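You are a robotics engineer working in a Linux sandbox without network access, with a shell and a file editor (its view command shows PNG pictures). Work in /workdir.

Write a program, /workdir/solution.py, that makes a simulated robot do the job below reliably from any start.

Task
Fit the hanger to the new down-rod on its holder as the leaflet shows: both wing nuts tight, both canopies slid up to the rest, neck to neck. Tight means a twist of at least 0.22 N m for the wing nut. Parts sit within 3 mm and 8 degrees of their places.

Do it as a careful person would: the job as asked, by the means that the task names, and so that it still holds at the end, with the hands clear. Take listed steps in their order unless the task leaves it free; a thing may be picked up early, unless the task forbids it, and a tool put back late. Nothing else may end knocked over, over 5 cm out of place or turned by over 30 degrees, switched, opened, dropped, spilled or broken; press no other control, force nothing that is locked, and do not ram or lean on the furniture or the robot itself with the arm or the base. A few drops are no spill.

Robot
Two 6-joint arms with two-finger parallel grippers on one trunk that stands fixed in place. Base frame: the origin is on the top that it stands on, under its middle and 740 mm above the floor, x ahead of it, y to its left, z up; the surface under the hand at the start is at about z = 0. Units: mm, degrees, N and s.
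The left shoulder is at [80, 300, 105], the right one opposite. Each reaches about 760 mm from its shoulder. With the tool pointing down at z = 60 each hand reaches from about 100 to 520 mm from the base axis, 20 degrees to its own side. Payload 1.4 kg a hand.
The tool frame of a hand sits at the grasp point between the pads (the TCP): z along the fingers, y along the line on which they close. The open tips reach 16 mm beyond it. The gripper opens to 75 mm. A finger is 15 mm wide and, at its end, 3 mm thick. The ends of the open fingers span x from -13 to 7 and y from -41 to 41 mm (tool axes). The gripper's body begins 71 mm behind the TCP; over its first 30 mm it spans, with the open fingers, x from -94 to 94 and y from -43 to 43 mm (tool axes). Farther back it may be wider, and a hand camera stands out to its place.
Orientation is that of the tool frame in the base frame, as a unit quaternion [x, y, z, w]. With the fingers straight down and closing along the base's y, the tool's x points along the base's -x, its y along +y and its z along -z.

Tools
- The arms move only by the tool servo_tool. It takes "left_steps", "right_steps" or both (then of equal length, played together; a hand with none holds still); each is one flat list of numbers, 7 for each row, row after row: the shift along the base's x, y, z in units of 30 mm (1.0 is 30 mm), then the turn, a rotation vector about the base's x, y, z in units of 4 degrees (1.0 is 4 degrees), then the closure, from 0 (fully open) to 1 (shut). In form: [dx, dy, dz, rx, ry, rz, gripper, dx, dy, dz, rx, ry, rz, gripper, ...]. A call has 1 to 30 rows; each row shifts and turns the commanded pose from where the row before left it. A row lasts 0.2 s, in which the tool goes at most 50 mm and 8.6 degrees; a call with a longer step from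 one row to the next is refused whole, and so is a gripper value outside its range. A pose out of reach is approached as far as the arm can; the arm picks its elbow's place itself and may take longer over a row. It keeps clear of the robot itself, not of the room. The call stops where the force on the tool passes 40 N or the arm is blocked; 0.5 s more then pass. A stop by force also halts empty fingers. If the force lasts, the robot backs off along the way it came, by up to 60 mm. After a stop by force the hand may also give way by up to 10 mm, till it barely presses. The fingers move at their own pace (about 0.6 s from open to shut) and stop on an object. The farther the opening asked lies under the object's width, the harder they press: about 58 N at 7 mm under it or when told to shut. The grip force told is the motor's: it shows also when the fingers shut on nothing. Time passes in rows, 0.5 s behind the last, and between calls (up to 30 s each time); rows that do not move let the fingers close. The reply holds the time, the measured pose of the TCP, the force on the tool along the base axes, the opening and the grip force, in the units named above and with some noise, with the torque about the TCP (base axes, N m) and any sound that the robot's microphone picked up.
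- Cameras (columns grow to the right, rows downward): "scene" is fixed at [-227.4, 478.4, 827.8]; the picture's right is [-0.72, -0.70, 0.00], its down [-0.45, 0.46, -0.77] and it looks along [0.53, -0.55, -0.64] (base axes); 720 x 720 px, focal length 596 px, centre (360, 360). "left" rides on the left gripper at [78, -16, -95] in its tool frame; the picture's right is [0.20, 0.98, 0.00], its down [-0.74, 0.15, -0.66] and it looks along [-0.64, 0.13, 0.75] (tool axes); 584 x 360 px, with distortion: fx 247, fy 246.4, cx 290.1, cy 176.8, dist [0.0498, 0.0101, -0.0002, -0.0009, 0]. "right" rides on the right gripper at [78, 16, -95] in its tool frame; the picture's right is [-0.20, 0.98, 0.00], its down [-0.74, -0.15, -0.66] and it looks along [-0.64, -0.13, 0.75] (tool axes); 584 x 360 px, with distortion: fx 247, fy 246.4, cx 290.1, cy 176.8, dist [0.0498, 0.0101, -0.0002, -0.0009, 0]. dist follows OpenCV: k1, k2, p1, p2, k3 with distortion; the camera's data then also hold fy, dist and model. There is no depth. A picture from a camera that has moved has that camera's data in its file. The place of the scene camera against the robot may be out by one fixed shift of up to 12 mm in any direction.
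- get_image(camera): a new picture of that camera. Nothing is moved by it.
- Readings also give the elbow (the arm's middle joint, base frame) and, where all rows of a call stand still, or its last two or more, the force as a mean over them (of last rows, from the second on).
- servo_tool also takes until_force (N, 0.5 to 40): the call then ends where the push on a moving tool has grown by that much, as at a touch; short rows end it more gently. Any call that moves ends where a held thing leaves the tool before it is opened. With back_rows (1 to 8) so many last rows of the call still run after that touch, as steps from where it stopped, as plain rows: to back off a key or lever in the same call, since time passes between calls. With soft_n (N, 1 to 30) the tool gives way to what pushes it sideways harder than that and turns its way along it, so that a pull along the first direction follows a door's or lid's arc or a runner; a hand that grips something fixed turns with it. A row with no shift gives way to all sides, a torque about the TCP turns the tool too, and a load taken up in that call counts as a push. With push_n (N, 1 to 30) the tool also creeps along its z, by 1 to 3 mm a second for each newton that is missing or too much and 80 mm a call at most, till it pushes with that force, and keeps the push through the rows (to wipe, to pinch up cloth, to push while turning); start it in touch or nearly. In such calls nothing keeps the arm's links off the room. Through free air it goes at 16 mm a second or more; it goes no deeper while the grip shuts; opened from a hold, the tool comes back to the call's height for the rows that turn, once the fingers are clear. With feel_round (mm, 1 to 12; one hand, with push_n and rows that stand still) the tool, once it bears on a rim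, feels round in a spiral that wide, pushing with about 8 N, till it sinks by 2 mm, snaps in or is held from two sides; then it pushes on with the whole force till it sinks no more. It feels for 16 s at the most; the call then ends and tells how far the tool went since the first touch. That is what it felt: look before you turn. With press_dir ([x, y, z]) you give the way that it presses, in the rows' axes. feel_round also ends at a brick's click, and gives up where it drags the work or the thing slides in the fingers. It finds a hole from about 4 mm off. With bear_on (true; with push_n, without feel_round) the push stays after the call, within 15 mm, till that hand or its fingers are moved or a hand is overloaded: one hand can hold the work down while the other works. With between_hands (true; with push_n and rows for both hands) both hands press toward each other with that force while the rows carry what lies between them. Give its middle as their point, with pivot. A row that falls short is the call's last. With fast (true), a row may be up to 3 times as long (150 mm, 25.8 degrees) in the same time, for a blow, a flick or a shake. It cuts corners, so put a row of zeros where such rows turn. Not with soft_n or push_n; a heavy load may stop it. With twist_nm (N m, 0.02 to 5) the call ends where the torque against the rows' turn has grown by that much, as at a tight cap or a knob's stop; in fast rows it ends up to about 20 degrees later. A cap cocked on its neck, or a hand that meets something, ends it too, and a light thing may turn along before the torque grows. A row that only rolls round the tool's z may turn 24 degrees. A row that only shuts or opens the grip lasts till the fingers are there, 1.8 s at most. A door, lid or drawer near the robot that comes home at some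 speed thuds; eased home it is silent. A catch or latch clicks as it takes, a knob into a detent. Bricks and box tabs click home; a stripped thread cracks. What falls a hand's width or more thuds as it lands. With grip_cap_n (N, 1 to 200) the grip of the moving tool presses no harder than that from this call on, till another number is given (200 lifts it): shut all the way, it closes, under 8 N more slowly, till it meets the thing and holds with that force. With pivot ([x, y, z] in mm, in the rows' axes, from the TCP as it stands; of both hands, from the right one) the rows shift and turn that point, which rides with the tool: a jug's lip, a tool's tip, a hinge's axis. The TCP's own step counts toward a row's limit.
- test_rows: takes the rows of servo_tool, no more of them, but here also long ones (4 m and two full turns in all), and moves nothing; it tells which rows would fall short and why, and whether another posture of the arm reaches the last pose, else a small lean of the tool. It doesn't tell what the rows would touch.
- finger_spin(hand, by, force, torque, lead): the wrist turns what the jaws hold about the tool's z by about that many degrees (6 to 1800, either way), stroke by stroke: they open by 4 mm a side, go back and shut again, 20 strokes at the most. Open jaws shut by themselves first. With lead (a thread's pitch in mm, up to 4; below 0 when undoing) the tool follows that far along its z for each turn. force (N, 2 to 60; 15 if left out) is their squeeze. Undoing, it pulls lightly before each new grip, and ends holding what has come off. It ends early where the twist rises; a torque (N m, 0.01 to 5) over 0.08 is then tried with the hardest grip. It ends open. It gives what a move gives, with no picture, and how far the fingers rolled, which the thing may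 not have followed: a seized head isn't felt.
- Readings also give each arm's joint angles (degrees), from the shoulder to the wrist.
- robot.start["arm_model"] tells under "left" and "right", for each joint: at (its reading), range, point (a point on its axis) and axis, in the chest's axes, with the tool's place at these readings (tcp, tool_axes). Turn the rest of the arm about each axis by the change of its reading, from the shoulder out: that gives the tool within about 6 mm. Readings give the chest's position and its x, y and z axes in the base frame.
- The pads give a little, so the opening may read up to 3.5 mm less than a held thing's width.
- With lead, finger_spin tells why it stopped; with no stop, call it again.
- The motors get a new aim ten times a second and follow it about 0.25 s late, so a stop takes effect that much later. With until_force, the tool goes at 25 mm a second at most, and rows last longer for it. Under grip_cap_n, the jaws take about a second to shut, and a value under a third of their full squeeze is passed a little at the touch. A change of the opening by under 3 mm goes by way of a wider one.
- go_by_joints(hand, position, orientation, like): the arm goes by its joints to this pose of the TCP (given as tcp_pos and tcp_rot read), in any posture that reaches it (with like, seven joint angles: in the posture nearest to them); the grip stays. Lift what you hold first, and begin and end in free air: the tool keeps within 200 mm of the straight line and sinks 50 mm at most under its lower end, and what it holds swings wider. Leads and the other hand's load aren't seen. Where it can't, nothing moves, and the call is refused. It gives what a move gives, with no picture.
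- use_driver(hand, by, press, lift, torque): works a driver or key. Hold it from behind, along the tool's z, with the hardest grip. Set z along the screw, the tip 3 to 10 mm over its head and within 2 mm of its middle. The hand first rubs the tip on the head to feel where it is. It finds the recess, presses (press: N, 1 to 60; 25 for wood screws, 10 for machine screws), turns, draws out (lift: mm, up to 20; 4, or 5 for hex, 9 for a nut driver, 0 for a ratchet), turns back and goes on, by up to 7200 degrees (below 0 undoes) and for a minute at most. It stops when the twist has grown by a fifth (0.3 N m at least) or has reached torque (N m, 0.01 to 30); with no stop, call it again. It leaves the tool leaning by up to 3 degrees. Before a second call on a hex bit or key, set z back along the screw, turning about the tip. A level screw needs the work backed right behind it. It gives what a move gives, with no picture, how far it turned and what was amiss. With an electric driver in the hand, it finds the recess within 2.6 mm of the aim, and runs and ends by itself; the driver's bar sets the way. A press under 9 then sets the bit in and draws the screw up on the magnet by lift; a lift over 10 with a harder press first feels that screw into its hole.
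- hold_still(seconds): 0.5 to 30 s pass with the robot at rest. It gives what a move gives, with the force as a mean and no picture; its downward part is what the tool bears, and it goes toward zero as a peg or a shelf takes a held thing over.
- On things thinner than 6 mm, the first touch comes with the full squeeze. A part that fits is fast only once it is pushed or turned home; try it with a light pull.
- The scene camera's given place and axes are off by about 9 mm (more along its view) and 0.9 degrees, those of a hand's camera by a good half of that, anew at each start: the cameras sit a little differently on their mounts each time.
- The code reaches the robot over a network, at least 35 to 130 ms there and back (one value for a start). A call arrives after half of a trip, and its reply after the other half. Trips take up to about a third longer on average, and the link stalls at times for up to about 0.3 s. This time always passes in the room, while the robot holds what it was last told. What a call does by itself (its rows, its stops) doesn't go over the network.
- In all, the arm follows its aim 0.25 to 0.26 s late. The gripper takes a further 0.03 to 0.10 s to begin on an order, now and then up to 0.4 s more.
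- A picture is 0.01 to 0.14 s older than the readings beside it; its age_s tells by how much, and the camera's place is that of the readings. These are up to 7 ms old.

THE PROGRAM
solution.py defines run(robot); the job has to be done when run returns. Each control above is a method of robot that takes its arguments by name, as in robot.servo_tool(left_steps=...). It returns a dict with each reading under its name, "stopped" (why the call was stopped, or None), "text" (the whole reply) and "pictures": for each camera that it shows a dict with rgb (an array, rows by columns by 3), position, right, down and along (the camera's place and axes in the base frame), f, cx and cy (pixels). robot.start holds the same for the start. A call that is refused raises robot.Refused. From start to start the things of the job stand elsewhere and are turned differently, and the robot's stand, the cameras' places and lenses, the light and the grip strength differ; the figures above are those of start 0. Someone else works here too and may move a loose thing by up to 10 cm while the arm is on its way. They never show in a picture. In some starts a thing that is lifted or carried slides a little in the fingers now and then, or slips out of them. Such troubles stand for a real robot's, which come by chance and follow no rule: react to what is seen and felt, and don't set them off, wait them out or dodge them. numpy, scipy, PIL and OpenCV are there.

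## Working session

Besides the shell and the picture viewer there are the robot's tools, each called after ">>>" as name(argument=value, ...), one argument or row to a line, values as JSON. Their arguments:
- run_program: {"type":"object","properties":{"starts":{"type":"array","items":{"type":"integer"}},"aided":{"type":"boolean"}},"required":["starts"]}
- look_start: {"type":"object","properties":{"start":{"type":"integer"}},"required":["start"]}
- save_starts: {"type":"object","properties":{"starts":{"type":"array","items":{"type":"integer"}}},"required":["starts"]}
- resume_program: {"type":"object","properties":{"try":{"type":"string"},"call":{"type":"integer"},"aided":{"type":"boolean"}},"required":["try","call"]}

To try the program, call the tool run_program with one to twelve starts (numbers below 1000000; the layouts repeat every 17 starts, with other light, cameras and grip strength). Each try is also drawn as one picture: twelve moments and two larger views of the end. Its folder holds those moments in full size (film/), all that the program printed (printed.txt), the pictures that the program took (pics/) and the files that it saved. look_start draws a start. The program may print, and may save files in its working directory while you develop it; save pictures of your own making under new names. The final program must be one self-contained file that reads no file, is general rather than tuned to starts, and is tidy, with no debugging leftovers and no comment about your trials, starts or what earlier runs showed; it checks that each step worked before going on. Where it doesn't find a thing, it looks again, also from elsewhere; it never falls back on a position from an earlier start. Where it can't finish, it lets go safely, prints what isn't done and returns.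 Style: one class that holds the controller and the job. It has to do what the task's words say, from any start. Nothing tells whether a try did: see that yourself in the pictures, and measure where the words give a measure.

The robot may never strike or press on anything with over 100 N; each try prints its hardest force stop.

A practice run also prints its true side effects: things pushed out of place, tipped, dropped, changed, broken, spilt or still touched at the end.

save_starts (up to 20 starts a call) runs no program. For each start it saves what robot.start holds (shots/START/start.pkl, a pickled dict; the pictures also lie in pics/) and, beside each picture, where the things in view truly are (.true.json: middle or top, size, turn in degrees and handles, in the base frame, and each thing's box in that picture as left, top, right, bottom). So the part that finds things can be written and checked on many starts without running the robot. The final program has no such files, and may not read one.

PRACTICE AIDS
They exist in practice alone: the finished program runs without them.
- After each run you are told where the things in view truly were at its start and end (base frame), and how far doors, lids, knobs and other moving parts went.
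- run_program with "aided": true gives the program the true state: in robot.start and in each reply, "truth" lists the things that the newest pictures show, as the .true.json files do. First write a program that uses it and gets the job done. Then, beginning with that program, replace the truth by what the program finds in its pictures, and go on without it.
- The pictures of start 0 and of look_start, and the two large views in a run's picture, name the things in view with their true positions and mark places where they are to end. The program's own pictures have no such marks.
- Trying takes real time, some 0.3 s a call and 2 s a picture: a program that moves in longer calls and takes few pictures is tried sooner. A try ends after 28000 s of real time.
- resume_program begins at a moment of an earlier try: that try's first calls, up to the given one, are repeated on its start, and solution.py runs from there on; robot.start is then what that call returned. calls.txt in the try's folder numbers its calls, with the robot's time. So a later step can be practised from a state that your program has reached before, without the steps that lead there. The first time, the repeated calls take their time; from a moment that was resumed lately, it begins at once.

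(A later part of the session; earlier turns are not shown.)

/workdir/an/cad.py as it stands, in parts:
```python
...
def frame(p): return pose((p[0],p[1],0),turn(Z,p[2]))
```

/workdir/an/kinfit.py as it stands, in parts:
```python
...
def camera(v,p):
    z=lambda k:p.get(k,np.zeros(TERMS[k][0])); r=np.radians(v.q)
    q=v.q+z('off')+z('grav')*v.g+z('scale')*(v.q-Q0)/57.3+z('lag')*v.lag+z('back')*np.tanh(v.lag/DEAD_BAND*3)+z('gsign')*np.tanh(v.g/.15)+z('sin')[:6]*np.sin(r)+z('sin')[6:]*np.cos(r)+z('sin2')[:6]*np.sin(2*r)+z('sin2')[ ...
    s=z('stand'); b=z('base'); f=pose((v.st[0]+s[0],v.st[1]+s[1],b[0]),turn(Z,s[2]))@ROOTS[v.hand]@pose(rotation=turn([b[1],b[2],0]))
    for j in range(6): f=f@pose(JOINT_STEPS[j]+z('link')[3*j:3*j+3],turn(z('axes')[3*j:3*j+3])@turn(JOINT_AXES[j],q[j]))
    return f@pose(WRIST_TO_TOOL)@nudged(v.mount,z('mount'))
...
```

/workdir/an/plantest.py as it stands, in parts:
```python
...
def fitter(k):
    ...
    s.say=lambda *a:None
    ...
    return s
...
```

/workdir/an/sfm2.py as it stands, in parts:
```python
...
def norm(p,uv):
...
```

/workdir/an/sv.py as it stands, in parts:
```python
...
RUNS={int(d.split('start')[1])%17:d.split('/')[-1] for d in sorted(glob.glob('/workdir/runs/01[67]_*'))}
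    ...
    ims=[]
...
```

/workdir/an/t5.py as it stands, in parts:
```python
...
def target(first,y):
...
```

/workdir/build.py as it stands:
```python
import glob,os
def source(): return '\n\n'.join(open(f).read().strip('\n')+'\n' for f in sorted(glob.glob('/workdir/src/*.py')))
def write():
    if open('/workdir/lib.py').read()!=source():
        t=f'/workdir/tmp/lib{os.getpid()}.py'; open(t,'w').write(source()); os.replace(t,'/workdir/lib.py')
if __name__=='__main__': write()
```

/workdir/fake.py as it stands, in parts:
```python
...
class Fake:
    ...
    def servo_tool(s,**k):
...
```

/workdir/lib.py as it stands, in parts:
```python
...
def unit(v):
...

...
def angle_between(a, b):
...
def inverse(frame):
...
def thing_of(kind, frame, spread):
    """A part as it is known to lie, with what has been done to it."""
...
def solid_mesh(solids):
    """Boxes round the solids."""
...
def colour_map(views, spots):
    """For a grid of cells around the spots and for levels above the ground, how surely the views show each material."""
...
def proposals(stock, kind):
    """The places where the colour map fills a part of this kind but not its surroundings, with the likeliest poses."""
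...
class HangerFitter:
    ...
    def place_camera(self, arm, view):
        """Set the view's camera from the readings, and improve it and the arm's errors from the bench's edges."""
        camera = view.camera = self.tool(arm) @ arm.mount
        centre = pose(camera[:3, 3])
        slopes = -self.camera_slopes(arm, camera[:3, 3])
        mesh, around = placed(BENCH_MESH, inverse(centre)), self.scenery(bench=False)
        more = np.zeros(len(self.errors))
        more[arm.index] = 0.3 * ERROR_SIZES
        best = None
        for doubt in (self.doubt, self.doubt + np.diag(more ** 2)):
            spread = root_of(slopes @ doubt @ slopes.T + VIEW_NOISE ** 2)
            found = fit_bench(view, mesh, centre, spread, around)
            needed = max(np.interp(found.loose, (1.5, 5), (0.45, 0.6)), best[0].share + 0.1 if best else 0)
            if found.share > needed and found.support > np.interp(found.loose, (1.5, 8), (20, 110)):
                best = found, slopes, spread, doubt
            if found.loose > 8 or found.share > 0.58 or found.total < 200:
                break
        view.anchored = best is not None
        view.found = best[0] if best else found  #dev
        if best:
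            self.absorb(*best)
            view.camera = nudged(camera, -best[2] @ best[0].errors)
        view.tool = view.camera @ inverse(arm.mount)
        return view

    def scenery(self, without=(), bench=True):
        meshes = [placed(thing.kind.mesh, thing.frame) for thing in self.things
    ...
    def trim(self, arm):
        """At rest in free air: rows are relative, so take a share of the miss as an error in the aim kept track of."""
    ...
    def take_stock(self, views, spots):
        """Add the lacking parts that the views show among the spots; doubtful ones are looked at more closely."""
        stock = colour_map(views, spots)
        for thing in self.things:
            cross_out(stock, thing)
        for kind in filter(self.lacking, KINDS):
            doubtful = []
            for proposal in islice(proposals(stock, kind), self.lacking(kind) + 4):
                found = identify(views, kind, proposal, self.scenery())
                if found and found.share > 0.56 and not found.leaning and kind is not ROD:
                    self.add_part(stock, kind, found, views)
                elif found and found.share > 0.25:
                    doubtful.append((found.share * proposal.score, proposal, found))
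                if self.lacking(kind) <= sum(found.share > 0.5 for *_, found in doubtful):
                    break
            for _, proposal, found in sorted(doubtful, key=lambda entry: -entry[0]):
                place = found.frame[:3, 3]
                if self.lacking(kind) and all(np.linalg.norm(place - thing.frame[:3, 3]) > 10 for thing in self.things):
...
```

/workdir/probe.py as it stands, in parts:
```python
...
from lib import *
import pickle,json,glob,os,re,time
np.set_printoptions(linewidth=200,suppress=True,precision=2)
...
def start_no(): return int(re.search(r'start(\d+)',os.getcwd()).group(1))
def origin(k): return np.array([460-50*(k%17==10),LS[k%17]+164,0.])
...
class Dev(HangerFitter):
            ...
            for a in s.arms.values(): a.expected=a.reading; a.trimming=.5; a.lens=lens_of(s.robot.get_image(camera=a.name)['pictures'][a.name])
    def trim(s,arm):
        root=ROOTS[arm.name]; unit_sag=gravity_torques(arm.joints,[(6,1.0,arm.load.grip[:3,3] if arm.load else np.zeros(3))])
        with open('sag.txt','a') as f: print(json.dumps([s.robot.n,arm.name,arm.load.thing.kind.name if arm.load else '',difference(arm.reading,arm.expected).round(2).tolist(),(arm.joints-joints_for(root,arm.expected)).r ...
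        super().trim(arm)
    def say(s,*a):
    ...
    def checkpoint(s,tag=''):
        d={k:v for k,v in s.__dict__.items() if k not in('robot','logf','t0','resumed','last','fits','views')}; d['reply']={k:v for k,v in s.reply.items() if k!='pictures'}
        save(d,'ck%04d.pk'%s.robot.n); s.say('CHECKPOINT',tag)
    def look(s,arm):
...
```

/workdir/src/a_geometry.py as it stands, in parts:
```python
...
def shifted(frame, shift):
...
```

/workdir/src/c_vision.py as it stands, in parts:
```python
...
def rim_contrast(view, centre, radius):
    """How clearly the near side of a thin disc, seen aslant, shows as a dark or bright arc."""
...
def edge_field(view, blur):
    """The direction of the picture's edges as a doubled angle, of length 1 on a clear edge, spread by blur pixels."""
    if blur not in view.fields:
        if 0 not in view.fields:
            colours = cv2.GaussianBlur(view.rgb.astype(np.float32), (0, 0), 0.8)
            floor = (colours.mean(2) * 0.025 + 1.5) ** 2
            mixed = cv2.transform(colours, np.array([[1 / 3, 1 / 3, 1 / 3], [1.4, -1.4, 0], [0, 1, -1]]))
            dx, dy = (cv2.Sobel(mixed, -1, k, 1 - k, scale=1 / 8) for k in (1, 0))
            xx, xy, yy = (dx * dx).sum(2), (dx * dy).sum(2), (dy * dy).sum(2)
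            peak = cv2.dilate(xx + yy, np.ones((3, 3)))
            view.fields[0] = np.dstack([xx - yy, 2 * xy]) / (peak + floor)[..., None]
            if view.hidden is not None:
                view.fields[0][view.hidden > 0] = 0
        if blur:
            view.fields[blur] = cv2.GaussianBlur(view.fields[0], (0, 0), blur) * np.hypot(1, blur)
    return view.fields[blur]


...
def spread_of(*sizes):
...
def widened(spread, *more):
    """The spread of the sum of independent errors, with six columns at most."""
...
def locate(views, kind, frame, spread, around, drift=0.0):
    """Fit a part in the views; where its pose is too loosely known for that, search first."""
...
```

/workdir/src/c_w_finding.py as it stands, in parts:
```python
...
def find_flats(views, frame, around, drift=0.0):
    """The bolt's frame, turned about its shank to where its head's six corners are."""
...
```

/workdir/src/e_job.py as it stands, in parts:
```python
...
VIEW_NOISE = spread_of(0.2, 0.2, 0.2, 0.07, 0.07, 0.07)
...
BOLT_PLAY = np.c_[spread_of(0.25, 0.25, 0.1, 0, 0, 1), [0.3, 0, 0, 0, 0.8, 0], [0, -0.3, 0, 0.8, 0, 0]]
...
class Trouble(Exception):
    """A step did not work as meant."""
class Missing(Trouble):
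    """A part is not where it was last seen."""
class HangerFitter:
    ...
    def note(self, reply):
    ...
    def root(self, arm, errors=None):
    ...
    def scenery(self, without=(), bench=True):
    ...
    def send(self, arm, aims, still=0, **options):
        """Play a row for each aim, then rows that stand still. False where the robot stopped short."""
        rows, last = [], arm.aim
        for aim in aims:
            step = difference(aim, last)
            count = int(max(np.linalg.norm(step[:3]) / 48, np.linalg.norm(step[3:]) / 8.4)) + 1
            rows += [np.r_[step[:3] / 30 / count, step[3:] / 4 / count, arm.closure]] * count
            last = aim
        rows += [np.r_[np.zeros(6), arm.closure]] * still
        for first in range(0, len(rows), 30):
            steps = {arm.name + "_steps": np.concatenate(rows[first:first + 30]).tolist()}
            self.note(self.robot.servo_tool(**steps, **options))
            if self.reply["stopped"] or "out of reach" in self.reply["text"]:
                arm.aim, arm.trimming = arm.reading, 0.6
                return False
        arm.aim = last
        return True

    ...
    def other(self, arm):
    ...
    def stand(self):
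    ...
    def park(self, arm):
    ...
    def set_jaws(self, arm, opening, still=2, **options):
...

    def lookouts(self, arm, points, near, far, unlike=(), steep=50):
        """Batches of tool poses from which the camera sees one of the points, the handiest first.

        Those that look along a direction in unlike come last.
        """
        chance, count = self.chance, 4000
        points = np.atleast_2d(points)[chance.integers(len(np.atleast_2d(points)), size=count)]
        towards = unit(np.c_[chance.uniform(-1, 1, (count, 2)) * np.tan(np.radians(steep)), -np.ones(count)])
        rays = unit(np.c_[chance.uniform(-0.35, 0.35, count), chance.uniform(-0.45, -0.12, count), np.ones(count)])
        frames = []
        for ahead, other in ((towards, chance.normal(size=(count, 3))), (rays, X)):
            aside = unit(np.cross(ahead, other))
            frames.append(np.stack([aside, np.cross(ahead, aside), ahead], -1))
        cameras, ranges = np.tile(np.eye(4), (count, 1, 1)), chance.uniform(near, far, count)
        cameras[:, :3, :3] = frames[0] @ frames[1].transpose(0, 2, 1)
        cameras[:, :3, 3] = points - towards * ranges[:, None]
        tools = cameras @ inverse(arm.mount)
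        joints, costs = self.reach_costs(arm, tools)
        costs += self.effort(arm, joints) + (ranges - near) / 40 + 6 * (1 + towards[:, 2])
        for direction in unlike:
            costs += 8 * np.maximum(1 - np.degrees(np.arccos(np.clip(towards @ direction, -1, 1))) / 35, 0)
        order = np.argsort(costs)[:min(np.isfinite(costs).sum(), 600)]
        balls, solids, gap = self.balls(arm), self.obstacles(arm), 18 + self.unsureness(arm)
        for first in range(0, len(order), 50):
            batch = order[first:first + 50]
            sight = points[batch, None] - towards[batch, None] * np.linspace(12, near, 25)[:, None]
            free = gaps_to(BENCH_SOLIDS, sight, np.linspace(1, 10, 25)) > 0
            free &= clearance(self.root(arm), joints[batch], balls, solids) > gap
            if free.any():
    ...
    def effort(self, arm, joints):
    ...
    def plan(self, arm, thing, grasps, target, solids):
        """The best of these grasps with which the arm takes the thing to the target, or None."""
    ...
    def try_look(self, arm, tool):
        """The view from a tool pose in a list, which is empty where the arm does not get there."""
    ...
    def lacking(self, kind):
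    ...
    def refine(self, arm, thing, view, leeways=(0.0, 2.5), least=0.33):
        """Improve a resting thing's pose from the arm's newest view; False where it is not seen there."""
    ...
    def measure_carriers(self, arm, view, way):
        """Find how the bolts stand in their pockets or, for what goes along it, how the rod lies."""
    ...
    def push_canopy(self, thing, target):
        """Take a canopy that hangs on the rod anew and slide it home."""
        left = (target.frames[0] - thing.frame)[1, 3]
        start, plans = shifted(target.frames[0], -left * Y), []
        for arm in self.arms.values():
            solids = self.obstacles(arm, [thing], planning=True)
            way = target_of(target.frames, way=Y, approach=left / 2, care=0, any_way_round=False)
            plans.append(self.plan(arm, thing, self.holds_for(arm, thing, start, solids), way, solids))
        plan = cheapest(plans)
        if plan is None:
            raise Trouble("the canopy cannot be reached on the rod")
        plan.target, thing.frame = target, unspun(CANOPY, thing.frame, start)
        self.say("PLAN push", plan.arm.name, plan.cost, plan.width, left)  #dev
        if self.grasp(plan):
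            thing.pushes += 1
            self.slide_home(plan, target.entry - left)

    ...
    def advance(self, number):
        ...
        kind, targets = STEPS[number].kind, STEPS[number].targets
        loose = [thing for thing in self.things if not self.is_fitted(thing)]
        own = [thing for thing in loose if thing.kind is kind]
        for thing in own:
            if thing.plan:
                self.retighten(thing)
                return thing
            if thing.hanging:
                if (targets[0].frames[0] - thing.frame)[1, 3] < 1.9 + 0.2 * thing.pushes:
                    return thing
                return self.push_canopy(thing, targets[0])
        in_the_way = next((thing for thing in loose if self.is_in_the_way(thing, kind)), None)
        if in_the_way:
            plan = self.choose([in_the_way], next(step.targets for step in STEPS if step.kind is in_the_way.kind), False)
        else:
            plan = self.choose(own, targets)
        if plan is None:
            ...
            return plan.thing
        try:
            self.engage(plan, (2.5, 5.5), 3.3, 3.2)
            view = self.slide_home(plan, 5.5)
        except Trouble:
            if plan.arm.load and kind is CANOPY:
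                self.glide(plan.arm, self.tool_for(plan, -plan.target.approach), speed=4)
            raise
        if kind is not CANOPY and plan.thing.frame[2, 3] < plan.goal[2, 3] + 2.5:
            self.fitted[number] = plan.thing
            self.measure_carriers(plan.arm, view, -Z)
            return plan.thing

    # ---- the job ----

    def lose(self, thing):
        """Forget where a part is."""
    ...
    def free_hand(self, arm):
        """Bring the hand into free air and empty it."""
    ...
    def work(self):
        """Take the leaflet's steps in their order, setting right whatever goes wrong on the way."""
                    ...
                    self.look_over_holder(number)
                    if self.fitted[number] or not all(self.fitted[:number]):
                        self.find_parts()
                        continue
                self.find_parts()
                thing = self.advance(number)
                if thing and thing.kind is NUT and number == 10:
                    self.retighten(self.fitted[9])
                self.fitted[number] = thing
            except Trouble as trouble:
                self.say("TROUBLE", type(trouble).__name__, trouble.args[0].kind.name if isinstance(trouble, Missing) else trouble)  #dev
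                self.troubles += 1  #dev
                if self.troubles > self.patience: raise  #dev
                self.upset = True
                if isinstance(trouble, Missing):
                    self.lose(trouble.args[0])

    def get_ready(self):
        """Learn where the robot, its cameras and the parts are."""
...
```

```bash
cd /workdir; python - <<'E'
f='/workdir/src/e_job.py'; s=open(f).read()
s=s.replace("def lookouts(self, arm, points, near, far, unlike=(), steep=50):","def lookouts(self, arm, points, near, far, unlike=(), steep=50, slant=0):")
s=s.replace("""        Those that look along a direction in unlike come last.
""","""        Those that look down at about the slant are preferred; those that look along a direction in unlike come last.
""")
s=s.replace("""        costs += self.effort(arm, joints) + (ranges - near) / 40 + 6 * (1 + towards[:, 2])
""","""        costs += self.effort(arm, joints) + (ranges - near) / 40
        costs += (6 + slant / 3) * np.abs(np.cos(np.radians(slant)) + towards[:, 2])
""")
s=s.replace("""            self.note(self.robot.servo_tool(**steps, **options))
""","""            try:
                self.note(self.robot.servo_tool(**steps, **options))
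            except self.robot.Refused as refusal:
                arm.aim, arm.trimming = arm.reading, 0.6
                raise Trouble(f"a move was refused: {refusal}") from refusal
""")
open(f,'w').write(s)
E
python setm.py <<'E'
    def views_of(self, point, near=140, far=260, slant=0):
        """One picture of a point after another, each from a new side, by the nearer arm as long as it can."""
        sides = []
        for arm in sorted(self.arms.values(), key=lambda arm: np.linalg.norm(self.root(arm)[:3, 3] - point)):
            for _ in range(4):
                tools = next(self.lookouts(arm, point, near, far, sides, slant=slant), None)
                if tools is None:
                    break
                self.park(self.other(arm))
                arm.closure = 1.0
                sides.append(unit(point - (tools[0] @ arm.mount)[:3, 3]))
                yield from self.try_look(arm, tools[0])

    def close_views(self, point):
        return list(islice(self.views_of(point), 2))

    def washer_is_on(self, goal):
        """A washer hardly shows on the strap from above, so look for its rim from the side."""
        for view in islice(self.views_of(goal[:3, 3], 130, 200, slant=52), 3):
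            contrast = rim_contrast(view, goal[:3, 3], WASHER.radius)
            self.say("washer rim", contrast, angle_between(goal[:3, 3] - view.camera[:3, 3], -Z))  #dev
            if contrast > 0.07:
                return True
        return False
E
grep -n "def views_of\|def close_views\|def washer_is_on\|def views_on" src/*.py
```

```text
src/c_w_finding.py:164:def views_on(views, kind, frame, around, count=3):
src/e_job.py:704:    def close_views(self, point, count=2):Traceback (most recent call last):
  File "/workdir/setm.py", line 29, in <module>
    else: p,L,(i,j),_=find(*prev); L[j:j]=['']*(1 if meth else 2)+b; print('new',name)
                      ~~~~^^^^^^^
TypeError: __main__.find() argument after * must be an iterable, not NoneType
```

```bash
cd /workdir; python setm.py <<'E'
#after survey
    def views_of(self, point, near=140, far=260, slant=0):
        """One picture of a point after another, each from a new side, by the nearer arm as long as it can."""
        sides = []
        for arm in sorted(self.arms.values(), key=lambda arm: np.linalg.norm(self.root(arm)[:3, 3] - point)):
            self.park(self.other(arm))
            for _ in range(4):
                tools = next(self.lookouts(arm, point, near, far, sides, slant=slant), None)
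                if tools is None:
                    break
                arm.closure = 1.0
                sides.append(unit(point - (tools[0] @ arm.mount)[:3, 3]))
                yield from self.try_look(arm, tools[0])

    def close_views(self, point):
        return list(islice(self.views_of(point), 2))

    def washer_is_on(self, goal):
        """A washer hardly shows on the strap from above, so look for its rim from the side."""
        for view in islice(self.views_of(goal[:3, 3], 130, 200, slant=52), 3):
            contrast = rim_contrast(view, goal[:3, 3], WASHER.radius)
            self.say("washer rim", contrast, angle_between(goal[:3, 3] - view.camera[:3, 3], -Z))  #dev
            if contrast > 0.07:
                return True
        return False

    def look_over_holder(self, number):
        """After a part was lost near the holder: see whether it fell into its place, and whether the bolts still stand."""
        step = STEPS[number]
        goal = step.targets[0].frames[0]
        if step.kind is WASHER:
            if self.lacking(WASHER) and self.washer_is_on(goal):
                self.things.append(thing_of(WASHER, goal, BOLT_PLAY))
                self.fitted[number] = self.things[-1]
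            return
        views = self.close_views(goal[:3, 3])
        for bolt in filter(None, self.bolts) if not self.fitted[2] else ():
            found = locate(views, BOLT, bolt.frame, widened(BOLT_PLAY, 2 * VIEW_NOISE), self.scenery([bolt]), 1)
            if found.total > 15 and found.share < 0.25:
                self.lose(bolt)
        if self.lacking(step.kind) and views and all(self.fitted[:number]):
            frames, spread = [goal], spread_of(0.8, 0.8, 0.6, 0.5, 0.5, 1)
            if step.kind is BOLT:
                frames = [find_flats(views, goal, self.scenery(), 1)]
            if step.kind is CANOPY:
                frames = [shifted(goal, -left * Y - Z) for left in np.arange(0, goal[1, 3] - ROD_END + 20, 16)]
                spread = spread_of(1, 6, 1, 4, 1, 3)
            found = max((locate(views, step.kind, frame, spread, self.scenery(), 1) for frame in frames),
                        key=lambda found: found.share)
            self.say("landed?", found.share, found.total, found.frame[:3, 3])  #dev
            if found.share > 0.5 * step.kind.contrast ** 0.5 and step.kind is not NUT:
                self.things.append(thing_of(step.kind, found.frame, widened(found.spread, 3 * VIEW_NOISE)))
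                self.things[-1].hanging = step.kind is CANOPY
                self.fitted[number] = None if step.kind is CANOPY else self.things[-1]

    def inspect(self):
        """Look over the finished work from a distance; a canopy that is not home counts as still to do."""
        for view in islice(self.views_of(np.array([0, -170, 70.0]), 270, 330), 1):
            for number in (-2, -1):
                canopy = self.fitted[number]
                canopy.spread = widened(canopy.spread, spread_of(0, 1.5, 0, 0, 0, 0))
                if self.refine(view.arm, canopy, view) and self.way_left(canopy, STEPS[number].targets[0]) > 3:
                    self.fitted[number] = None

    @staticmethod
    def way_left(canopy, target):
        return (target.frames[0] - canopy.frame)[1, 3]
#after get_ready
    def finish(self):
        """Empty the hands, take them clear of the work and tell what is left undone."""
        for arm in self.arms.values():
            with suppress(Trouble):
                self.free_hand(arm)
            with suppress(Trouble):
                if arm.load:
                    self.set_jaws(arm, arm.width + 10)
                    arm.load = None
                    self.free_hand(arm)
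            with suppress(Trouble):
                if not all(self.fitted):
                    self.park(arm)
        undone = [step.name for step, thing in zip(STEPS, self.fitted) if thing is None]
        print("Not fitted: " + ", ".join(undone) if undone else "The hanger and both canopies are fitted.")

    def do_job(self):
        try:
            self.get_ready()
            self.work()
        except Trouble as trouble:
            print("Stopped:", trouble)
        finally:
            self.finish()
E
python - <<'E'
f='/workdir/src/e_job.py'; s=open(f).read()
s=s.replace("""                if (targets[0].frames[0] - thing.frame)[1, 3] < 1.9 + 0.2 * thing.pushes:""","""                if self.way_left(thing, targets[0]) < 1.9 + 0.2 * thing.pushes:""")
s=s.replace("""        left = (target.frames[0] - thing.frame)[1, 3]
""","""        left = self.way_left(thing, target)
""")
s=s.replace("""        if kind is not CANOPY and plan.thing.frame[2, 3] < plan.goal[2, 3] + 2.5:
            self.fitted[number] = plan.thing
            self.measure_carriers(plan.arm, view, -Z)
            return plan.thing
""","""        if kind is not CANOPY and plan.thing.frame[2, 3] < plan.goal[2, 3] + 2.5:
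            self.fitted[number] = plan.thing
            self.measure_carriers(plan.arm, view, -Z)
            if kind is WASHER and not self.washer_is_on(plan.goal):
                raise Missing(plan.thing)
            return plan.thing
""")
s=s.replace("""                self.fitted[number] = thing
            except Trouble as trouble:""","""                self.fitted[number] = thing
                if all(self.fitted):
                    self.inspect()
            except Trouble as trouble:""")
open(f,'w').write(s)
E
sed -n 1,22p src/a_geometry.py; sed -n 120,165p src/a_geometry.py; cat src/c_w_finding.py
```

```text
new views_of
new washer_is_on
new inspect
new way_left
new finish
new do_job
import os

os.environ.setdefault("OPENBLAS_NUM_THREADS", "1")

from itertools import islice
from types import SimpleNamespace as Record

import cv2
import numpy as np
from scipy.spatial import cKDTree
from scipy.spatial.transform import Rotation

cv2.setNumThreads(1)

# --------------------------------------------------------------------------
# Poses: 4 x 4 matrices, in millimetres and degrees
# --------------------------------------------------------------------------

X, Y, Z = np.eye(3)


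def unit(v):


def tool_at(root, joints):
    return link_frames(root, joints)[..., -1, :, :]


def joints_for(root, tool):
    """Joint angles for tool poses (..., 4, 4); out of reach, the elbow's angle falls below its range."""
    tool = inverse(root) @ tool
    axes = tool[..., :3, :3]
    wrist = tool[..., :3, 3] - axes @ WRIST_TO_TOOL
    base = np.arctan2(wrist[..., 1], wrist[..., 0])
    cos, sin = np.cos(base)[..., None], np.sin(base)[..., None]
    ahead = cos * axes[..., 0, :] + sin * axes[..., 1, :]
    aside = cos * axes[..., 1, :] - sin * axes[..., 0, :]
    pitch = np.arctan2(ahead[..., 2], axes[..., 2, 2]) % (2 * np.pi)
    yaw = -np.arcsin(np.clip(aside[..., 2], -1, 1))
    roll = np.arctan2(aside[..., 0], aside[..., 1])
    link = JOINT_STEPS[4, 2]
    reach = np.hypot(wrist[..., 0], wrist[..., 1]) - JOINT_STEPS[1, 0] - link * np.sin(pitch)
    height = wrist[..., 2] - link * np.cos(pitch)
    upper, fore = JOINT_STEPS[2, 2], np.linalg.norm(JOINT_STEPS[3])
    cosine = (reach ** 2 + height ** 2 - upper ** 2 - fore ** 2) / (2 * upper * fore)
    bend = np.arccos(np.clip(cosine, -1, 1))
    shoulder = np.arctan2(reach, height) - np.arctan2(fore * np.sin(bend), upper + fore * np.cos(bend))
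    elbow = bend + np.arctan2(-JOINT_STEPS[3, 0], JOINT_STEPS[3, 2])
    return np.degrees(np.stack([base, shoulder, elbow, pitch - shoulder - elbow, yaw, roll], -1))


def joint_margin(joints):
    return np.minimum(joints - JOINT_LOW, JOINT_HIGH - joints).min(-1)


def gravity_torques(joints, masses=LINK_MASSES):
    frames = link_frames(np.eye(4), joints)
    axes = np.einsum("...ijk,ik->...ij", frames[..., :6, :3, :3], JOINT_AXES)
    torques = np.zeros(np.shape(joints))
    for link, mass, middle in masses:
        levers = (frames[..., link, :3, :] @ np.r_[middle, 1])[..., None, :] - frames[..., :6, :3, 3]
        torques[..., :link + 1] += mass * 9.81e-3 * np.cross(levers, axes)[..., :link + 1, 2]
    return torques


# --------------------------------------------------------------------------
# Meshes of convex quadrilaterals
# --------------------------------------------------------------------------
# --------------------------------------------------------------------------
# Finding loose parts by their colours
# --------------------------------------------------------------------------

MAT_MESH = box(-470, 262, -755, 375, -1, 0, MAT)


def solid_mesh(solids):
    """Boxes round the solids."""
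    return joined(*[placed(box(*np.repeat(solid[12:15], 2) * ([-1, 1] * 3), OTHER),
                           pose(solid[:3], solid[3:12].reshape(3, 3).T)) for solid in solids])


def flat_view(view):
    """The view without its lens's distortion."""
    lens = Record(**{**vars(view.lens), "warp": np.zeros(5)})
    rays = np.dstack([(np.dstack(np.meshgrid(*map(np.arange, lens.size))) + 0.5 - lens.centre) / lens.focal,
                      np.ones(lens.size[::-1])])
    pixels = to_pixels(view.lens, 10 * rays)
    hidden = sample(view.hidden, pixels, cv2.INTER_NEAREST) | ~in_frame(view.lens, pixels, 0)
    return Record(rgb=sample(view.plain, pixels), lens=lens, camera=view.camera, hidden=hidden, screens=view.screens)


def paint(image, view, mesh):
    """Paint the materials of the mesh's faces into a view without distortion."""
    local = placed(mesh, inverse(view.camera))
    front = (np.einsum("ij,ij->i", local.normals, local.quads[:, 0]) < 0) & (local.quads[..., 2].max(1) > 10)
    for quad, material in zip(local.quads[front], local.materials[front]):
        if quad[:, 2].min() < 10:
            quad = np.linspace(quad, np.roll(quad, -1, 0), 200, axis=1).reshape(-1, 3)
            quad = quad[quad[:, 2] > 10]
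        if len(quad):
            cv2.fillConvexPoly(image, np.round(to_pixels(view.lens, quad) * 8).astype(np.int32), int(material), shift=3)
    return image


def log_colours(rgb):
    """For each pixel its redness, blueness and brightness, as logarithms."""
    logs = np.log(cv2.GaussianBlur(rgb.astype(np.float32), (0, 0), 0.8) + 6)
    return cv2.transform(logs, np.array([[1, -1, 0], [0, -1, 1], [0.3, 0.6, 0.1]]))


# For each material its redness, blueness and brightness: the ends of their range, and their scatter. Brightness counts
# against the mat nearby, and so does the mat's own colour; OTHER is the blend at an edge between mat and wood.
SHADES = {MAT: [(-0.02, -0.01, 0.05), (0.02, 0.01, -0.25), (0.03, 0.025, 0.2)],
          WOOD: [(0.09, -0.15, 0), (0.31, -0.46, 0), (0.05, 0.06, 0.7)],
          OTHER: [(-0.2, -0.13, 0), (0.24, -0.31, 0), (0.05, 0.06, 0.7)],
          STEEL: [(0, 0, -0.3), (0, 0, 0.8), (0.055, 0.05, 0.25)],
          BRASS: [(0.05, -0.43, 0), (0.25, -1.45, -0.3), (0.09, 0.09, 0.7)],
          RUBBER: [(0, 0, -0.5), (0, 0, -2), (0.055, 0.05, 0.2)],
          BROWN: [(0.18, -0.1, -0.3), (0.55, -0.5, -1.1), (0.05, 0.06, 0.45)]}
PART_MATERIALS = (STEEL, BRASS, RUBBER, BROWN)
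CELL = 2.5
LEVELS = np.array([1.5, 6, 11, 17, 25, 35, 47])


def likeness(colours, material):
    start, end, scatter = np.array(SHADES[material], np.float32)
    along, offset = (end - start) / scatter, (colours - start) / scatter
    offset -= np.clip(offset @ along / (along @ along), 0, 1)[..., None] * along
    return 1 / (1 + np.einsum("...i,...i", offset, offset) / 4) ** 3


def material_chances(view):
    """For a view without distortion: how surely each pixel shows each part material, and where that can be told."""
    labels = np.full(view.hidden.shape, OTHER, np.uint8)
    for mesh in (MAT_MESH, BENCH_MESH):
        paint(labels, view, mesh)
    labels[(paint(view.hidden * OTHER, view, view.screens) > 0)] = OTHER
    near = {label: cv2.dilate(np.uint8(labels == label), np.ones((7, 7))) for label in (MAT, WOOD, OTHER)}
    mat, colours = (labels == MAT) & (near[WOOD] + near[OTHER] == 0), log_colours(view.rgb)
    if mat.sum() < 1500:
        return None
    paled = np.interp(colours[mat, 2], (4.7, 5.2, 5.5), (1, 0.75, 0.2))
    colours[..., :2] -= np.median(colours[mat, :2] - np.outer(paled, (-0.21, -0.14)), 0)
    weight = np.float32(mat * (0.02 + (colours[..., 0] < -0.04) * (colours[..., 1] > -0.3)))
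    sums = cv2.resize(np.dstack([colours * weight[..., None], weight]), None, fx=1 / 8, fy=1 / 8, interpolation=cv2.INTER_AREA)
    sums = cv2.GaussianBlur(sums, (0, 0), 2) + 0.01 * cv2.GaussianBlur(sums, (0, 0), 10)
    nearby = cv2.resize(sums[..., :3] / (sums[..., 3:] + 1e-20), view.lens.size)
    usual = 0.03 + 2 * near[MAT] * likeness(colours - nearby, MAT)
    colours[..., 2] -= nearby[..., 2]
    usual += near[WOOD] * (2 * likeness(colours, WOOD) + near[MAT] * likeness(colours, OTHER))
    chances = np.dstack([likeness(colours, material) for material in PART_MATERIALS])
    return chances / (chances + usual[..., None]), 1 - near[OTHER]


def ground_under(points):
    """The height of the mat or the wood under each point (x, y)."""
    solids = WOODEN_SOLIDS[WOODEN_SOLIDS[:, 11] > 0.99]
    inside = (np.abs(points[:, None, :2] - solids[:, :2]) < solids[:, 12:14]).all(2)
    return (inside * (solids[:, 2] + solids[:, 14])).max(1)


def colour_map(views, spots):
    """For a grid of cells around the spots and for levels above the ground, how surely the views show each material."""
    axes = [np.arange(low - 15, high + 15, CELL) for low, high in zip(spots.min(0)[:2], spots.max(0)[:2])]
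    cells = lattice(*axes)
    cells = np.c_[cells, ground_under(cells)].astype(np.float32)
    sums, weights = np.zeros((len(cells), len(LEVELS), 4), np.float32), np.full((len(cells), len(LEVELS)), 0.25)
    walls = WOODEN_SOLIDS[(WOODEN_SOLIDS[:, 14] > 19) & (WOODEN_SOLIDS[:, 15] == 0)]
    for view in map(flat_view, views):
        found, eye = material_chances(view), view.camera[:3, 3]
        ranges = np.linalg.norm(cells - eye, axis=1)
        own = np.flatnonzero((ranges < 480) & ((cells - eye) @ view.camera[:3, 2] > 60))
        own = own[in_frame(view.lens, project(view, cells[own]), -20)]
        own = own[~screened(walls, eye[None], cells[own] + 12 * Z)[0]]
        for part in np.array_split(own, len(own) // 30000 + 1) if found and len(own) else ():
            pixels = project(view, cells[part, None] + LEVELS[:, None] * Z)
            weight = in_frame(view.lens, pixels, 1) * sample(found[1], pixels, cv2.INTER_NEAREST)
            weight = weight * np.minimum((280 / ranges[part, None]) ** 3, 1.5)
            sums[part] += sample(found[0], pixels) * weight[..., None]
            weights[part] += weight
    shape = tuple(map(len, axes))
    return Record(cells=cells.reshape(*shape, 3), free=np.ones(shape, bool),
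                  chances=np.float32(sums / weights[..., None]).reshape(*shape, len(LEVELS), 4))


def filled(chances, margin, points):
    """For each cell, the mean of the padded chances (levels, rows, columns) at these points from it."""
    rows, columns = np.array(chances.shape[1:]) - 2 * margin
    steps = zip(np.abs(points[:, 2:] - LEVELS).argmin(1), *(np.round(points[:, :2].T / CELL).astype(int) + margin))
    return sum(chances[level, i:i + rows, j:j + columns] for level, i, j in steps) / len(points)


def proposals(stock, kind):
    """The places where the colour map fills a part of this kind but not its surroundings, with the likeliest poses."""
    margin, chance = int(kind.radius / CELL) + 7, np.random.default_rng(0)
    chances = stock.chances[..., PART_MATERIALS.index(kind.mesh.materials[0])].transpose(2, 0, 1)
    chances = np.pad(chances, ((0, 0), (margin, margin), (margin, margin)))
    frames, scores, rests = [], [], []
    for number, rest in enumerate(kind.rests):
        inside = apply(rest, surface_points(kind.mesh, 70))
        around = apply(rest, surface_points(kind.mesh, 2000)) + ring(circle(10, 2000), 0)
        around = around[distances(moved(kind.solids, rest), around).min(0) > 6]
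        around = around[chance.integers(len(around), size=70)]
        period = 360 / kind.turns if abs(rest[2, 2]) > 0.99 else 360
        for yaw in np.linspace(0, period, max(int(period * kind.radius / 450), 1), endpoint=False):
            spin = pose(rotation=turn(Z, yaw))
            scores.append(filled(chances, margin, apply(spin, inside)) - filled(chances, margin, apply(spin, around)))
            frames.append(spin @ rest)
            rests.append(number)
    scores, rests = np.array(scores), np.array(rests)
    best = scores.max(0) * stock.free
    while best.max() > 0.04:
        peak = np.unravel_index(best.argmax(), best.shape)
        apart = np.linalg.norm(stock.cells[..., :2] - stock.cells[peak][:2], axis=2)
        local, cells = scores[:, apart < 12], stock.cells[apart < 12]
        order = np.argsort(-local.max(1))
        picks = [k for number in range(len(kind.rests)) for k in order[rests[order] == number][:3 if number else 1]]
        yield Record(score=best[peak], frames=[shifted(frames[k], cells[local[k].argmax()]) for k in picks],
                     scores=local.max(1)[picks])
        best *= stock.free & (apart > 12 + kind.radius / 3)


def cross_out(stock, thing):
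    """Take the room of a known thing out of the search."""
    cells = stock.cells.reshape(-1, 3)
    near = np.flatnonzero(np.linalg.norm(cells - thing.frame[:3, 3], axis=1) < thing.kind.radius + 30)
    for height in range(2, 90, 6):
        gaps = distances(moved(thing.kind.solids, thing.frame), cells[near] * [1, 1, 0] + height * Z).min(0)
        stock.free.flat[near[gaps < 3]] = False


def views_on(views, kind, frame, around, count=3):
    """The views that show most of a part at this pose, the nearest first."""
    merits = []
    for view in views:
        local = apply(inverse(view.camera), frame[:3, 3])
        near = local[2] > 40 and np.linalg.norm(local) < 520 and in_frame(view.lens, to_pixels(view.lens, local), -20)
        line = outline(view, kind.mesh, frame, around) if near else None
        merits.append(0 if line is None else len(line.points) * (local[2] / np.linalg.norm(local)) / np.linalg.norm(local))
    return [views[k] for k in np.argsort(merits)[::-1][:count] if merits[k] > 0.3 * max(merits)]


def identify(views, kind, proposal, around):
    """The best fit of the part's edges near the proposed poses, resting flat or leaning on something."""
    views, fits = views_on(views, kind, proposal.frames[0], around, 3 + int(kind.radius / 45)), []
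    shift, yaw = 2.2 + kind.corners.max(0) / 12, min(8, 300 / kind.radius)
    tries = [(frame, False, 0.85 if number else 1.0) for number, frame in enumerate(proposal.frames)
             if proposal.scores[number] > 0.6 * proposal.score]
    balls = apply(proposal.frames[0], kind.balls[:, :3]) + 0.5 * Z
    if (distances(WOODEN_SOLIDS, balls) < kind.balls[:, 3] + 4).any():
        tries += [(shifted(proposal.frames[0], lift * Z), True, 0.8) for lift in (0, 5)]
    for frame, leaning, trust in tries if views else ():
        if leaning:
            spread = seen_from(frame, spread_of(*shift[:2], 4, 18, min(14, 350 / kind.radius), yaw))
            frame, spread = locate(views, kind, frame, spread, around, 1).frame, spread / 3
        else:
            spread = np.c_[seen_from(frame, spread_of(*shift, 0, 0, 0))[:, :3] * [[1], [1], [0.15], [1], [1], [1]],
                           spread_of(0, 0, 0, 0.5, 0.5, yaw / trust ** 4)[:, 3:]]
        fits.append(locate(views, kind, frame, spread, around, 1))
        fits[-1].leaning, fits[-1].merit = leaning, trust * fits[-1].support * fits[-1].share
        if fits[-1].share > 0.8:
            break
    return max(fits, key=lambda found: found.merit, default=None)


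def any_way_up(views, kind, place, around):
    """The best fit of a part that has fallen or rolled, and may lie in any attitude near this place."""
    steps, tries = lattice(*[np.arange(-8, 8.1, 2)] * 2, (-2, 1, 4), *[[0]] * 3), []
    for rotation in Rotation.random(max(900 // len(kind.symmetries), 60), random_state=0).as_matrix():
        corners = kind.corners[::3] @ rotation.T + place * [1, 1, 0]
        frame = pose((*place[:2], (ground_under(corners) - corners[:, 2]).max()), rotation)
        lines = [outline(view, kind.mesh, frame, spacing=4) for view in views]
        scores = trial_scores(views, lines, frame, steps, 1.5) / np.sqrt(sum(len(line.points) for line in lines if line) + 1)
        tries.append((scores.max(), shifted(frame, steps[scores.argmax(), :3])))
    fits = [locate(views, kind, frame, spread_of(2, 2, 2, 12, 12, 12), around, 1)
            for _, frame in sorted(tries, key=lambda entry: -entry[0])[:10]]
    best = max(fits, key=lambda found: found.support * found.share)
    best = locate(views, kind, best.frame, spread_of(1, 1, 1, 4, 4, 4), around, 1)
    best.leaning = True
    return best


def find_holes(views, frame, around):
    """Fit the rod in close views of its ends: its sides first, then how far along and round them its dark holes lie."""
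    frame = fit(views, ROD.mesh, frame, seen_from(frame, spread_of(0.1, 2, 2, 0.1, 1, 1)), (6, 4, 2), around, drift=1).frame
    trials = np.array([frame @ pose(shift * X, turn(X, roll)) for shift in range(-36, 37) for roll in range(-90, 90, 5)])
    patch = np.r_[circle(2.2, 8), circle(6.2, 8)]
    patch, scores = np.c_[patch, np.sqrt(9.35 ** 2 - patch[:, 1] ** 2)], 0
    for view in views:
        red = np.log(cv2.GaussianBlur(view.rgb[..., 0].astype(np.float32), (0, 0), 1) + 10)
        for end, side in lattice((-1, 1), (-1, 1)):
            points = carried(trials, patch * [1, 1, side] + end * ROD_HOLE * X)
            pixels = project(view, points)
            facing = (unit(view.camera[:3, 3] - points[:, 0]) * side * trials[:, :3, 2]).sum(1)
            seen = (in_frame(view.lens, pixels) & (sample(view.hidden, pixels, cv2.INTER_NEAREST) == 0)).all(1)
            inside, rim = np.sort(sample(red, pixels).reshape(-1, 2, 8)).transpose(1, 0, 2)
            scores = scores + seen * np.clip(3 * facing - 1, 0, 1) * np.clip(rim[:, 1] - inside[:, 4], -0.1, 0.7)
    frame = trials[scores.argmax()]
    found = fit(views, ROD.mesh, frame, seen_from(frame, spread_of(1, 1, 1, 4, 0.3, 0.3)), (2, 2), around, drift=1)
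    found.leaning = True
    return found


def find_flats(views, frame, around, drift=0.0):
    """The bolt's frame, turned about its shank to where its head's six corners are."""
    spread, yaws = seen_from(frame, spread_of(0.7, 0.7, 0.3, 0.3, 0.3, 0.1)), np.arange(0, 60, 10)
    shares = [fit(views, BOLT.mesh, frame @ pose(rotation=turn(Z, yaw)), spread, (2, 2), around, spacing=1,
                  keep=lambda line: line.points[:, 2] < -16, drift=drift).share for yaw in yaws]
    return frame @ pose(rotation=turn(Z, heading(shares @ circle(1, len(yaws))) / 6))
```

```bash
cd /workdir; sed -i 's/^from itertools import islice/from contextlib import suppress\nfrom itertools import islice/' src/a_geometry.py; python build.py; cat fake.py | head -50; free -m; cat an/det4.py | head -40; grep -c . runs/021_start341/log.txt; grep -n "found\|CHECKPOINT" runs/021_start341/log.txt | head -18 | cut -c1-120
```

```text
import sys,pickle,os,numpy as np,time
sys.path.insert(0,'/workdir')
from lib import *
class Fake:
    def __init__(s,k):
        s.start=pickle.load(open(f'/workdir/shots/{k}/start.pkl','rb')); s.r=dict(s.start); s.rows=0
        s.p={h:pose(s.r[h+'_tcp_pos'],Rotation.from_quat(s.r[h+'_tcp_rot']).as_matrix()) for h in HANDS}
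    def servo_tool(s,**k):
        for h in HANDS:
            for r in np.reshape(k.get(h+'_steps',[]),(-1,7)):
                assert np.linalg.norm(r[:3])*30<=50 and np.linalg.norm(r[3:6])*4<=8.6
                s.p[h]=nudged(s.p[h],np.r_[r[:3]*30,r[3:6]*4]); s.rows+=1; s.r[h+'_gripper_width']=75*(1-r[6])
            s.r[h+'_tcp_pos']=s.p[h][:3,3]; s.r[h+'_tcp_rot']=Rotation.from_matrix(s.p[h][:3,:3]).as_quat()
        s.r['stopped']=None; s.r['text']=''; return dict(s.r)
    def hold_still(s,seconds): return dict(s.r)
    def get_image(s,camera): return dict(pictures={camera:{}})
if __name__=='__main__':
    k=int(sys.argv[1]); d=f'/workdir/tmp/fake_start{k}'; os.makedirs(d,exist_ok=True); os.chdir(d); import solution; r=Fake(k); solution.run(r); print(r.rows,'rows')
               total        used        free      shared  buff/cache   available
Mem:            3987         362        2923          13         941        3624
Swap:              0           0           0
from det1 import *
ims=[]
for a in sys.argv[1:]:
    k,p,r=a.split(':'); k=int(k); V=views_of(RUNS[k]); T=truth_run(RUNS[k]); things=unsave(f'/workdir/tmp/found{k}.pk')
    t=max((o for o in things if o.kind.name.startswith(p)),key=lambda o:min(np.linalg.norm(t.at-o.frame[:3,3]) for t in T if o.kind is t.kind))
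    W=views_on(V,t.kind,t.frame,BENCH_MESH,5); print(k,t.frame[:3,3],heading(t.frame[:3,0]),[(q.at,q.yaw) for q in T if q.kind is t.kind],[(v.n,v.anchored) for v in W])
    row=[zoom(v,t.frame[:3,3],float(r),[outline(v,t.kind.mesh,t.frame,BENCH_MESH)],size=300,gamma=.8) for v in W]; ims+=row+[np.zeros((220,220,3),np.uint8)]*(5-len(row))
cv2.imwrite('/workdir/tmp/a.png',grid(ims,5))
1237
32:#88 t201 c71 found canopy [-128.58 -606.47   26.15] 0.72 False
33:#88 t201 c73 found canopy [-243.19 -509.29   26.43] 0.75 False
39:#97 t243 c78 found rod [ -52.89 -392.55    8.22] 0.94 True
40:#97 t243 c79 found strap [-59.61 -19.53   1.41] 0.79 False
41:#97 t243 c81 found strap [ -91.17 -164.38    1.32] 0.62 False
45:#101 t269 c92 found reel [ 46.08 252.78  12.59] 0.42 True
46:#101 t269 c92 found washer [-108.85  192.78    8.81] 0.83 False
47:#101 t269 c92 found washer [-38.86 199.44   8.78] 0.98 False
51:#105 t285 c97 found bolt [-263.14  -75.38   21.07] 0.52 False
55:#109 t294 c99 found bolt [-228.69 -144.25   21.05] 0.59 False
56:#109 t294 c101 found wing nut [105.85  92.65   8.78] 0.74 False
57:#109 t294 c103 found wing nut [120.48 158.21   8.7 ] 0.6 False
58:#109 t294 c104 found bush [11.35 54.68  9.07] 0.8 False
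60:#109 t294 c104 CHECKPOINT the outer bolt
84:#130 t350 c125 CHECKPOINT the inner bolt
110:#151 t383 c133 CHECKPOINT the lower strap
171:#199 t450 c140 CHECKPOINT the bush
203:#226 t493 c145 CHECKPOINT the rod
```

```bash
cd /workdir/an; cat > t47.py <<'E'
from plantest import *
from sv import *
import resource
rss=lambda:resource.getrusage(resource.RUSAGE_SELF).ru_maxrss//1024
print('import',rss())
s=fitter(7); print(rss()); V=views_of(RUNS[7]); print(len(V),rss())
for v in V:
    v.plain=v.rgb.copy(); v.screens=solid_mesh(ROOM_SOLIDS); v.screens.materials[:]=OTHER
    for b in (8,6,4,3,2,1)[-3:]: edge_field(v,b)
print('fields',rss())
stock=colour_map(V,SPOTS); print('map',rss())
for kind in KINDS: p=next(proposals(stock,kind)); print(kind.name,rss())
E
python t47.py
```

```text
import 82
86
28 122
fields 470
map 546
canopy 546
rod 546
strap 546
reel 546
washer 546
bolt 546
wing nut 546
bush 546
```

```bash
cd /workdir; python - <<'E'
f='/workdir/src/c_vision.py'; s=open(f).read()
s=s.replace("(0, 0), blur) * np.hypot(1, blur)","(0, 0), blur) * (1 + blur ** 2) ** 0.5")
open(f,'w').write(s)
f='/workdir/src/e_job.py'; s=open(f).read()
s=s.replace("""        view.tool = view.camera @ inverse(arm.mount)
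        return view
""","""        view.tool = view.camera @ inverse(arm.mount)
        view.fields.clear()
        return view
""")
s=s.replace("""            doubtful = []
            for proposal in""","""            doubtful = []
            for view in views:
                view.fields.clear()
            for proposal in""")
open(f,'w').write(s)
f='/workdir/probe.py'; s=open(f).read()
s=s.replace("s.say('CHECKPOINT',tag)","s.say('CHECKPOINT',tag,'rss',resource.getrusage(resource.RUSAGE_SELF).ru_maxrss//1024)").replace("import pickle,json","import resource,pickle,json")
open(f,'w').write(s)
E
cat > drive.py <<'E'
import sys; sys.path.insert(0,'/workdir')
from probe import *
import traceback
def run(robot):
    s=Dev(robot); k=start_no(); s.troubles=0; s.patience=8
    if s.resumed: s.get_ready=lambda:None; s.__dict__['get_ready']=Skip()
    try: s.do_job(); s.say('END')
    except Exception: s.say(traceback.format_exc()); print(traceback.format_exc()[-300:])
    print('fitted',sum(map(bool,s.fitted)),'troubles',s.troubles)
E
python - <<'E'
f='/workdir/drive.py'; s=open(f).read()
s=s.replace("    if s.resumed: s.get_ready=lambda:None; s.__dict__['get_ready']=Skip()\n","")
open(f,'w').write(s)
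f='/workdir/probe.py'; s=open(f).read()
s=s.replace("    def trim(s,arm):","    def get_ready(s):\n        if not s.resumed: super().get_ready(); s.say('stand',s.errors[:3]+np.r_[origin(start_no())[:2],0])\n    def trim(s,arm):")
open(f,'w').write(s)
E
python build.py; cd an; python - <<'E'
from common import *
from sv import *
v=views_of(RUNS[7])[0]; print(edge_field(v,2).dtype, edge_field(v,0).dtype)
E
python -m pyflakes /workdir/lib.py 2>&1 | head; sed -n 1,30p replay.py
```

```text
float32 float32
python3.13: No module named pyflakes
from common import *
class Tape:
    def __init__(s,run):
        s.P=[pickle.load(open(f,'rb')) for f in sorted(glob.glob(f'/workdir/runs/{run}/s*.pkl'))]; s.k=int(run.split('start')[1]); s.start=pickle.load(open(f'/workdir/shots/{s.k%17}/start.pkl','rb'))
    def get_image(s,camera): return dict(pictures={camera:s.cur})
def replay(run):
    t=Tape(run); s=HangerFitter(t); p=t.P[0]; v=Record(rgb=p['rgb'],lens=lens_of(p),camera=camera_of(p),hidden=None,fields={})
    s.errors[:3]=[-460+50*(t.k%17==10)+5,-LS[t.k%17]-164-5,0]; V=[]; rep=[]
    def pic(p):
        t.cur=p; s.note(p['state']); v=s.picture(s.arms[p['cam']]); v.tag=p['tag']; v.truth=p['truth']; v.hand=p['cam']; v.run=run; v.name='s%03d'%[id(x) for x in t.P].index(id(p)); return v
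    for h in HANDS:
        P=[p for p in t.P if p['cam']==h]; a=s.arms[h]
        if not P: continue
        sh=s.find_mount(a,[pic(p) for p in P if p['tag']=='fingers'])
        for p in P[3:]:
            v=pic(p); C=s.tool(a)@a.mount; s.place_camera(a,v); v.mount=a.mount; V.append(v); tip=difference(v.tool,C@inverse(v.mount)); rep.append(np.r_[v.anchored,v.found.share,tip])
    rep=np.array(rep); print(run,'mount',round(sh,2),'ok',rep[:,0].mean().round(2),'share',np.median(rep[:,1]).round(2),'innov',1.48*np.median(np.abs(rep[rep[:,0]>0,2:]),0),s.errors[:3])
    for h in HANDS: print('   ',h,s.root(s.arms[h])[:3,3]-ROOTS[h][:3,3]+[460,LS[t.k%17]+164,0],s.errors[s.arms[h].index][:12],s.errors[s.arms[h].index][18:],np.mean([v.anchored for v in V if v.hand==h] or [0]))
    for v in V: v.rgb=v.hidden=None; v.fields={}; v.stand=pose((*s.errors[:2],0),turn(Z,s.errors[2]))
    return V
if __name__=='__main__':
    V=sum([replay(f'008_start{k}') for k in (17,18,19,23,24,31)],[]); pickle.dump((V,0,0,0),open('cal4.pk','wb'))
```

```bash
cd /workdir; cat > chk.py <<'E'
import ast,sys,builtins,symtable
src=open(sys.argv[1]).read(); tree=ast.parse(src); top=symtable.symtable(src,'x','exec')
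G={s.get_name() for s in top.get_symbols() if s.is_assigned() or s.is_imported() or s.is_namespace()}; used=set()
def walk(t):
    for s in t.get_symbols():
        if s.is_referenced() and (s.is_global() or t is top):
            used.add(s.get_name())
            if s.get_name() not in G and not hasattr(builtins,s.get_name()): print('undefined',s.get_name(),'in',t.get_name())
        if t.get_type()=='function' and s.is_local() and s.is_assigned() and not s.is_referenced() and not s.get_name().startswith('_') and not any(s.get_name() in [x.get_name() for x in c.get_symbols()] for c in t.get_children()): print('unused local',s.get_name(),'in',t.get_name())
    for c in t.get_children(): walk(c)
walk(top); print('unused globals',G-used)
A=[n for n in ast.walk(tree) if isinstance(n,ast.Attribute)]
meth={m.name for c in tree.body if isinstance(c,ast.ClassDef) for m in c.body if isinstance(m,ast.FunctionDef)}
st={n.attr for n in A if isinstance(n.ctx,ast.Store)}; kw={k.arg for n in ast.walk(tree) if isinstance(n,ast.Call) for k in n.keywords}
print('self?',{n.attr for n in A if isinstance(n.value,ast.Name) and n.value.id=='self' and n.attr not in meth|st})
print('unused methods',meth-{n.attr for n in A}); 
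print('rec?',{n.value.id+'.'+n.attr for n in A if isinstance(n.value,ast.Name) and n.value.id in('plan','arm','thing','view','load','kind','target','nut','found','step','grasps','own') and n.attr not in st|kw})
print('long lines',[i+1 for i,l in enumerate(src.split('\n')) if len(l)>125 and '#dev' not in l][:40])
E
python chk.py lib.py; python - <<'E'
import glob,os,re
t0=min(os.path.getmtime(f) for f in glob.glob('/workdir/runs/021_*/v*.pk'))
for d in sorted(glob.glob('/workdir/runs/021_*')):
    L={int(m[1]):(int(m[2]),int(m[3])) for m in re.finditer(r'#(\d+) t(\d+) c(\d+) CHECK',open(d+'/log.txt').read())}
    print(d[-3:],[(n,*L[n],round((os.path.getmtime(f'{d}/ck{n:04d}.pk')-t0)/60)) for n in list(L)[::3]])
E
```

```text
unused local count in finger_balls
unused local marks in plate_with_hole
unused local wing in nut_mesh
unused local width in canopy_holds
unused local pixels in edge_jacobian
unused local cells in proposals
unused local order in proposals
unused local spread in find_flats
unused local spread in free_path
unused local step in between
unused local pads in grasps_of
unused local loads in obstacles
unused local rest in rescue_plan
unused globals {'rays_of', 'DOWN', 'HangerFitter', 'on_thread'}
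self? {'patience', 'say', 'checkpoint'}
unused methods {'do_job', '__init__'}
rec? {'grasps.values', 'found.append'}
long lines [499, 1059, 1858, 1860, 1896, 1975, 1996, 2034, 2474, 2590, 2748]
340 [(175, 482, 172, 8), (221, 576, 186, 9), (334, 777, 220, 13), (437, 944, 237, 15), (574, 1190, 295, 20), (1126, 2288, 475, 47)]
341 [(109, 294, 104, 5), (199, 450, 140, 8), (304, 604, 157, 11), (467, 841, 186, 15), (555, 984, 213, 18), (1070, 1883, 287, 44), (1229, 2191, 361, 50), (1266, 2245, 371, 52), (1302, 2293, 381, 53)]
344 [(109, 276, 82, 5), (176, 395, 108, 7), (290, 561, 128, 9), (374, 726, 174, 12), (436, 833, 188, 14), (1005, 1660, 236, 35), (1326, 2223, 317, 51)]
348 [(101, 276, 94, 5), (236, 489, 119, 8), (482, 826, 153, 14), (543, 938, 171, 15), (694, 1170, 210, 20), (958, 1644, 244, 30)]
351 [(109, 286, 93, 5), (184, 409, 109, 7), (272, 564, 133, 9), (477, 848, 169, 15), (699, 1256, 202, 25), (981, 1770, 274, 37), (1256, 2183, 350, 48)]
353 [(97, 244, 83, 5), (271, 514, 116, 9), (456, 757, 143, 13), (541, 888, 162, 15), (725, 1121, 188, 20)]
```

```bash
cd /workdir; cp drive.py solution.py; python build.py; cp -r src src_022
```

```text
(no output)
```

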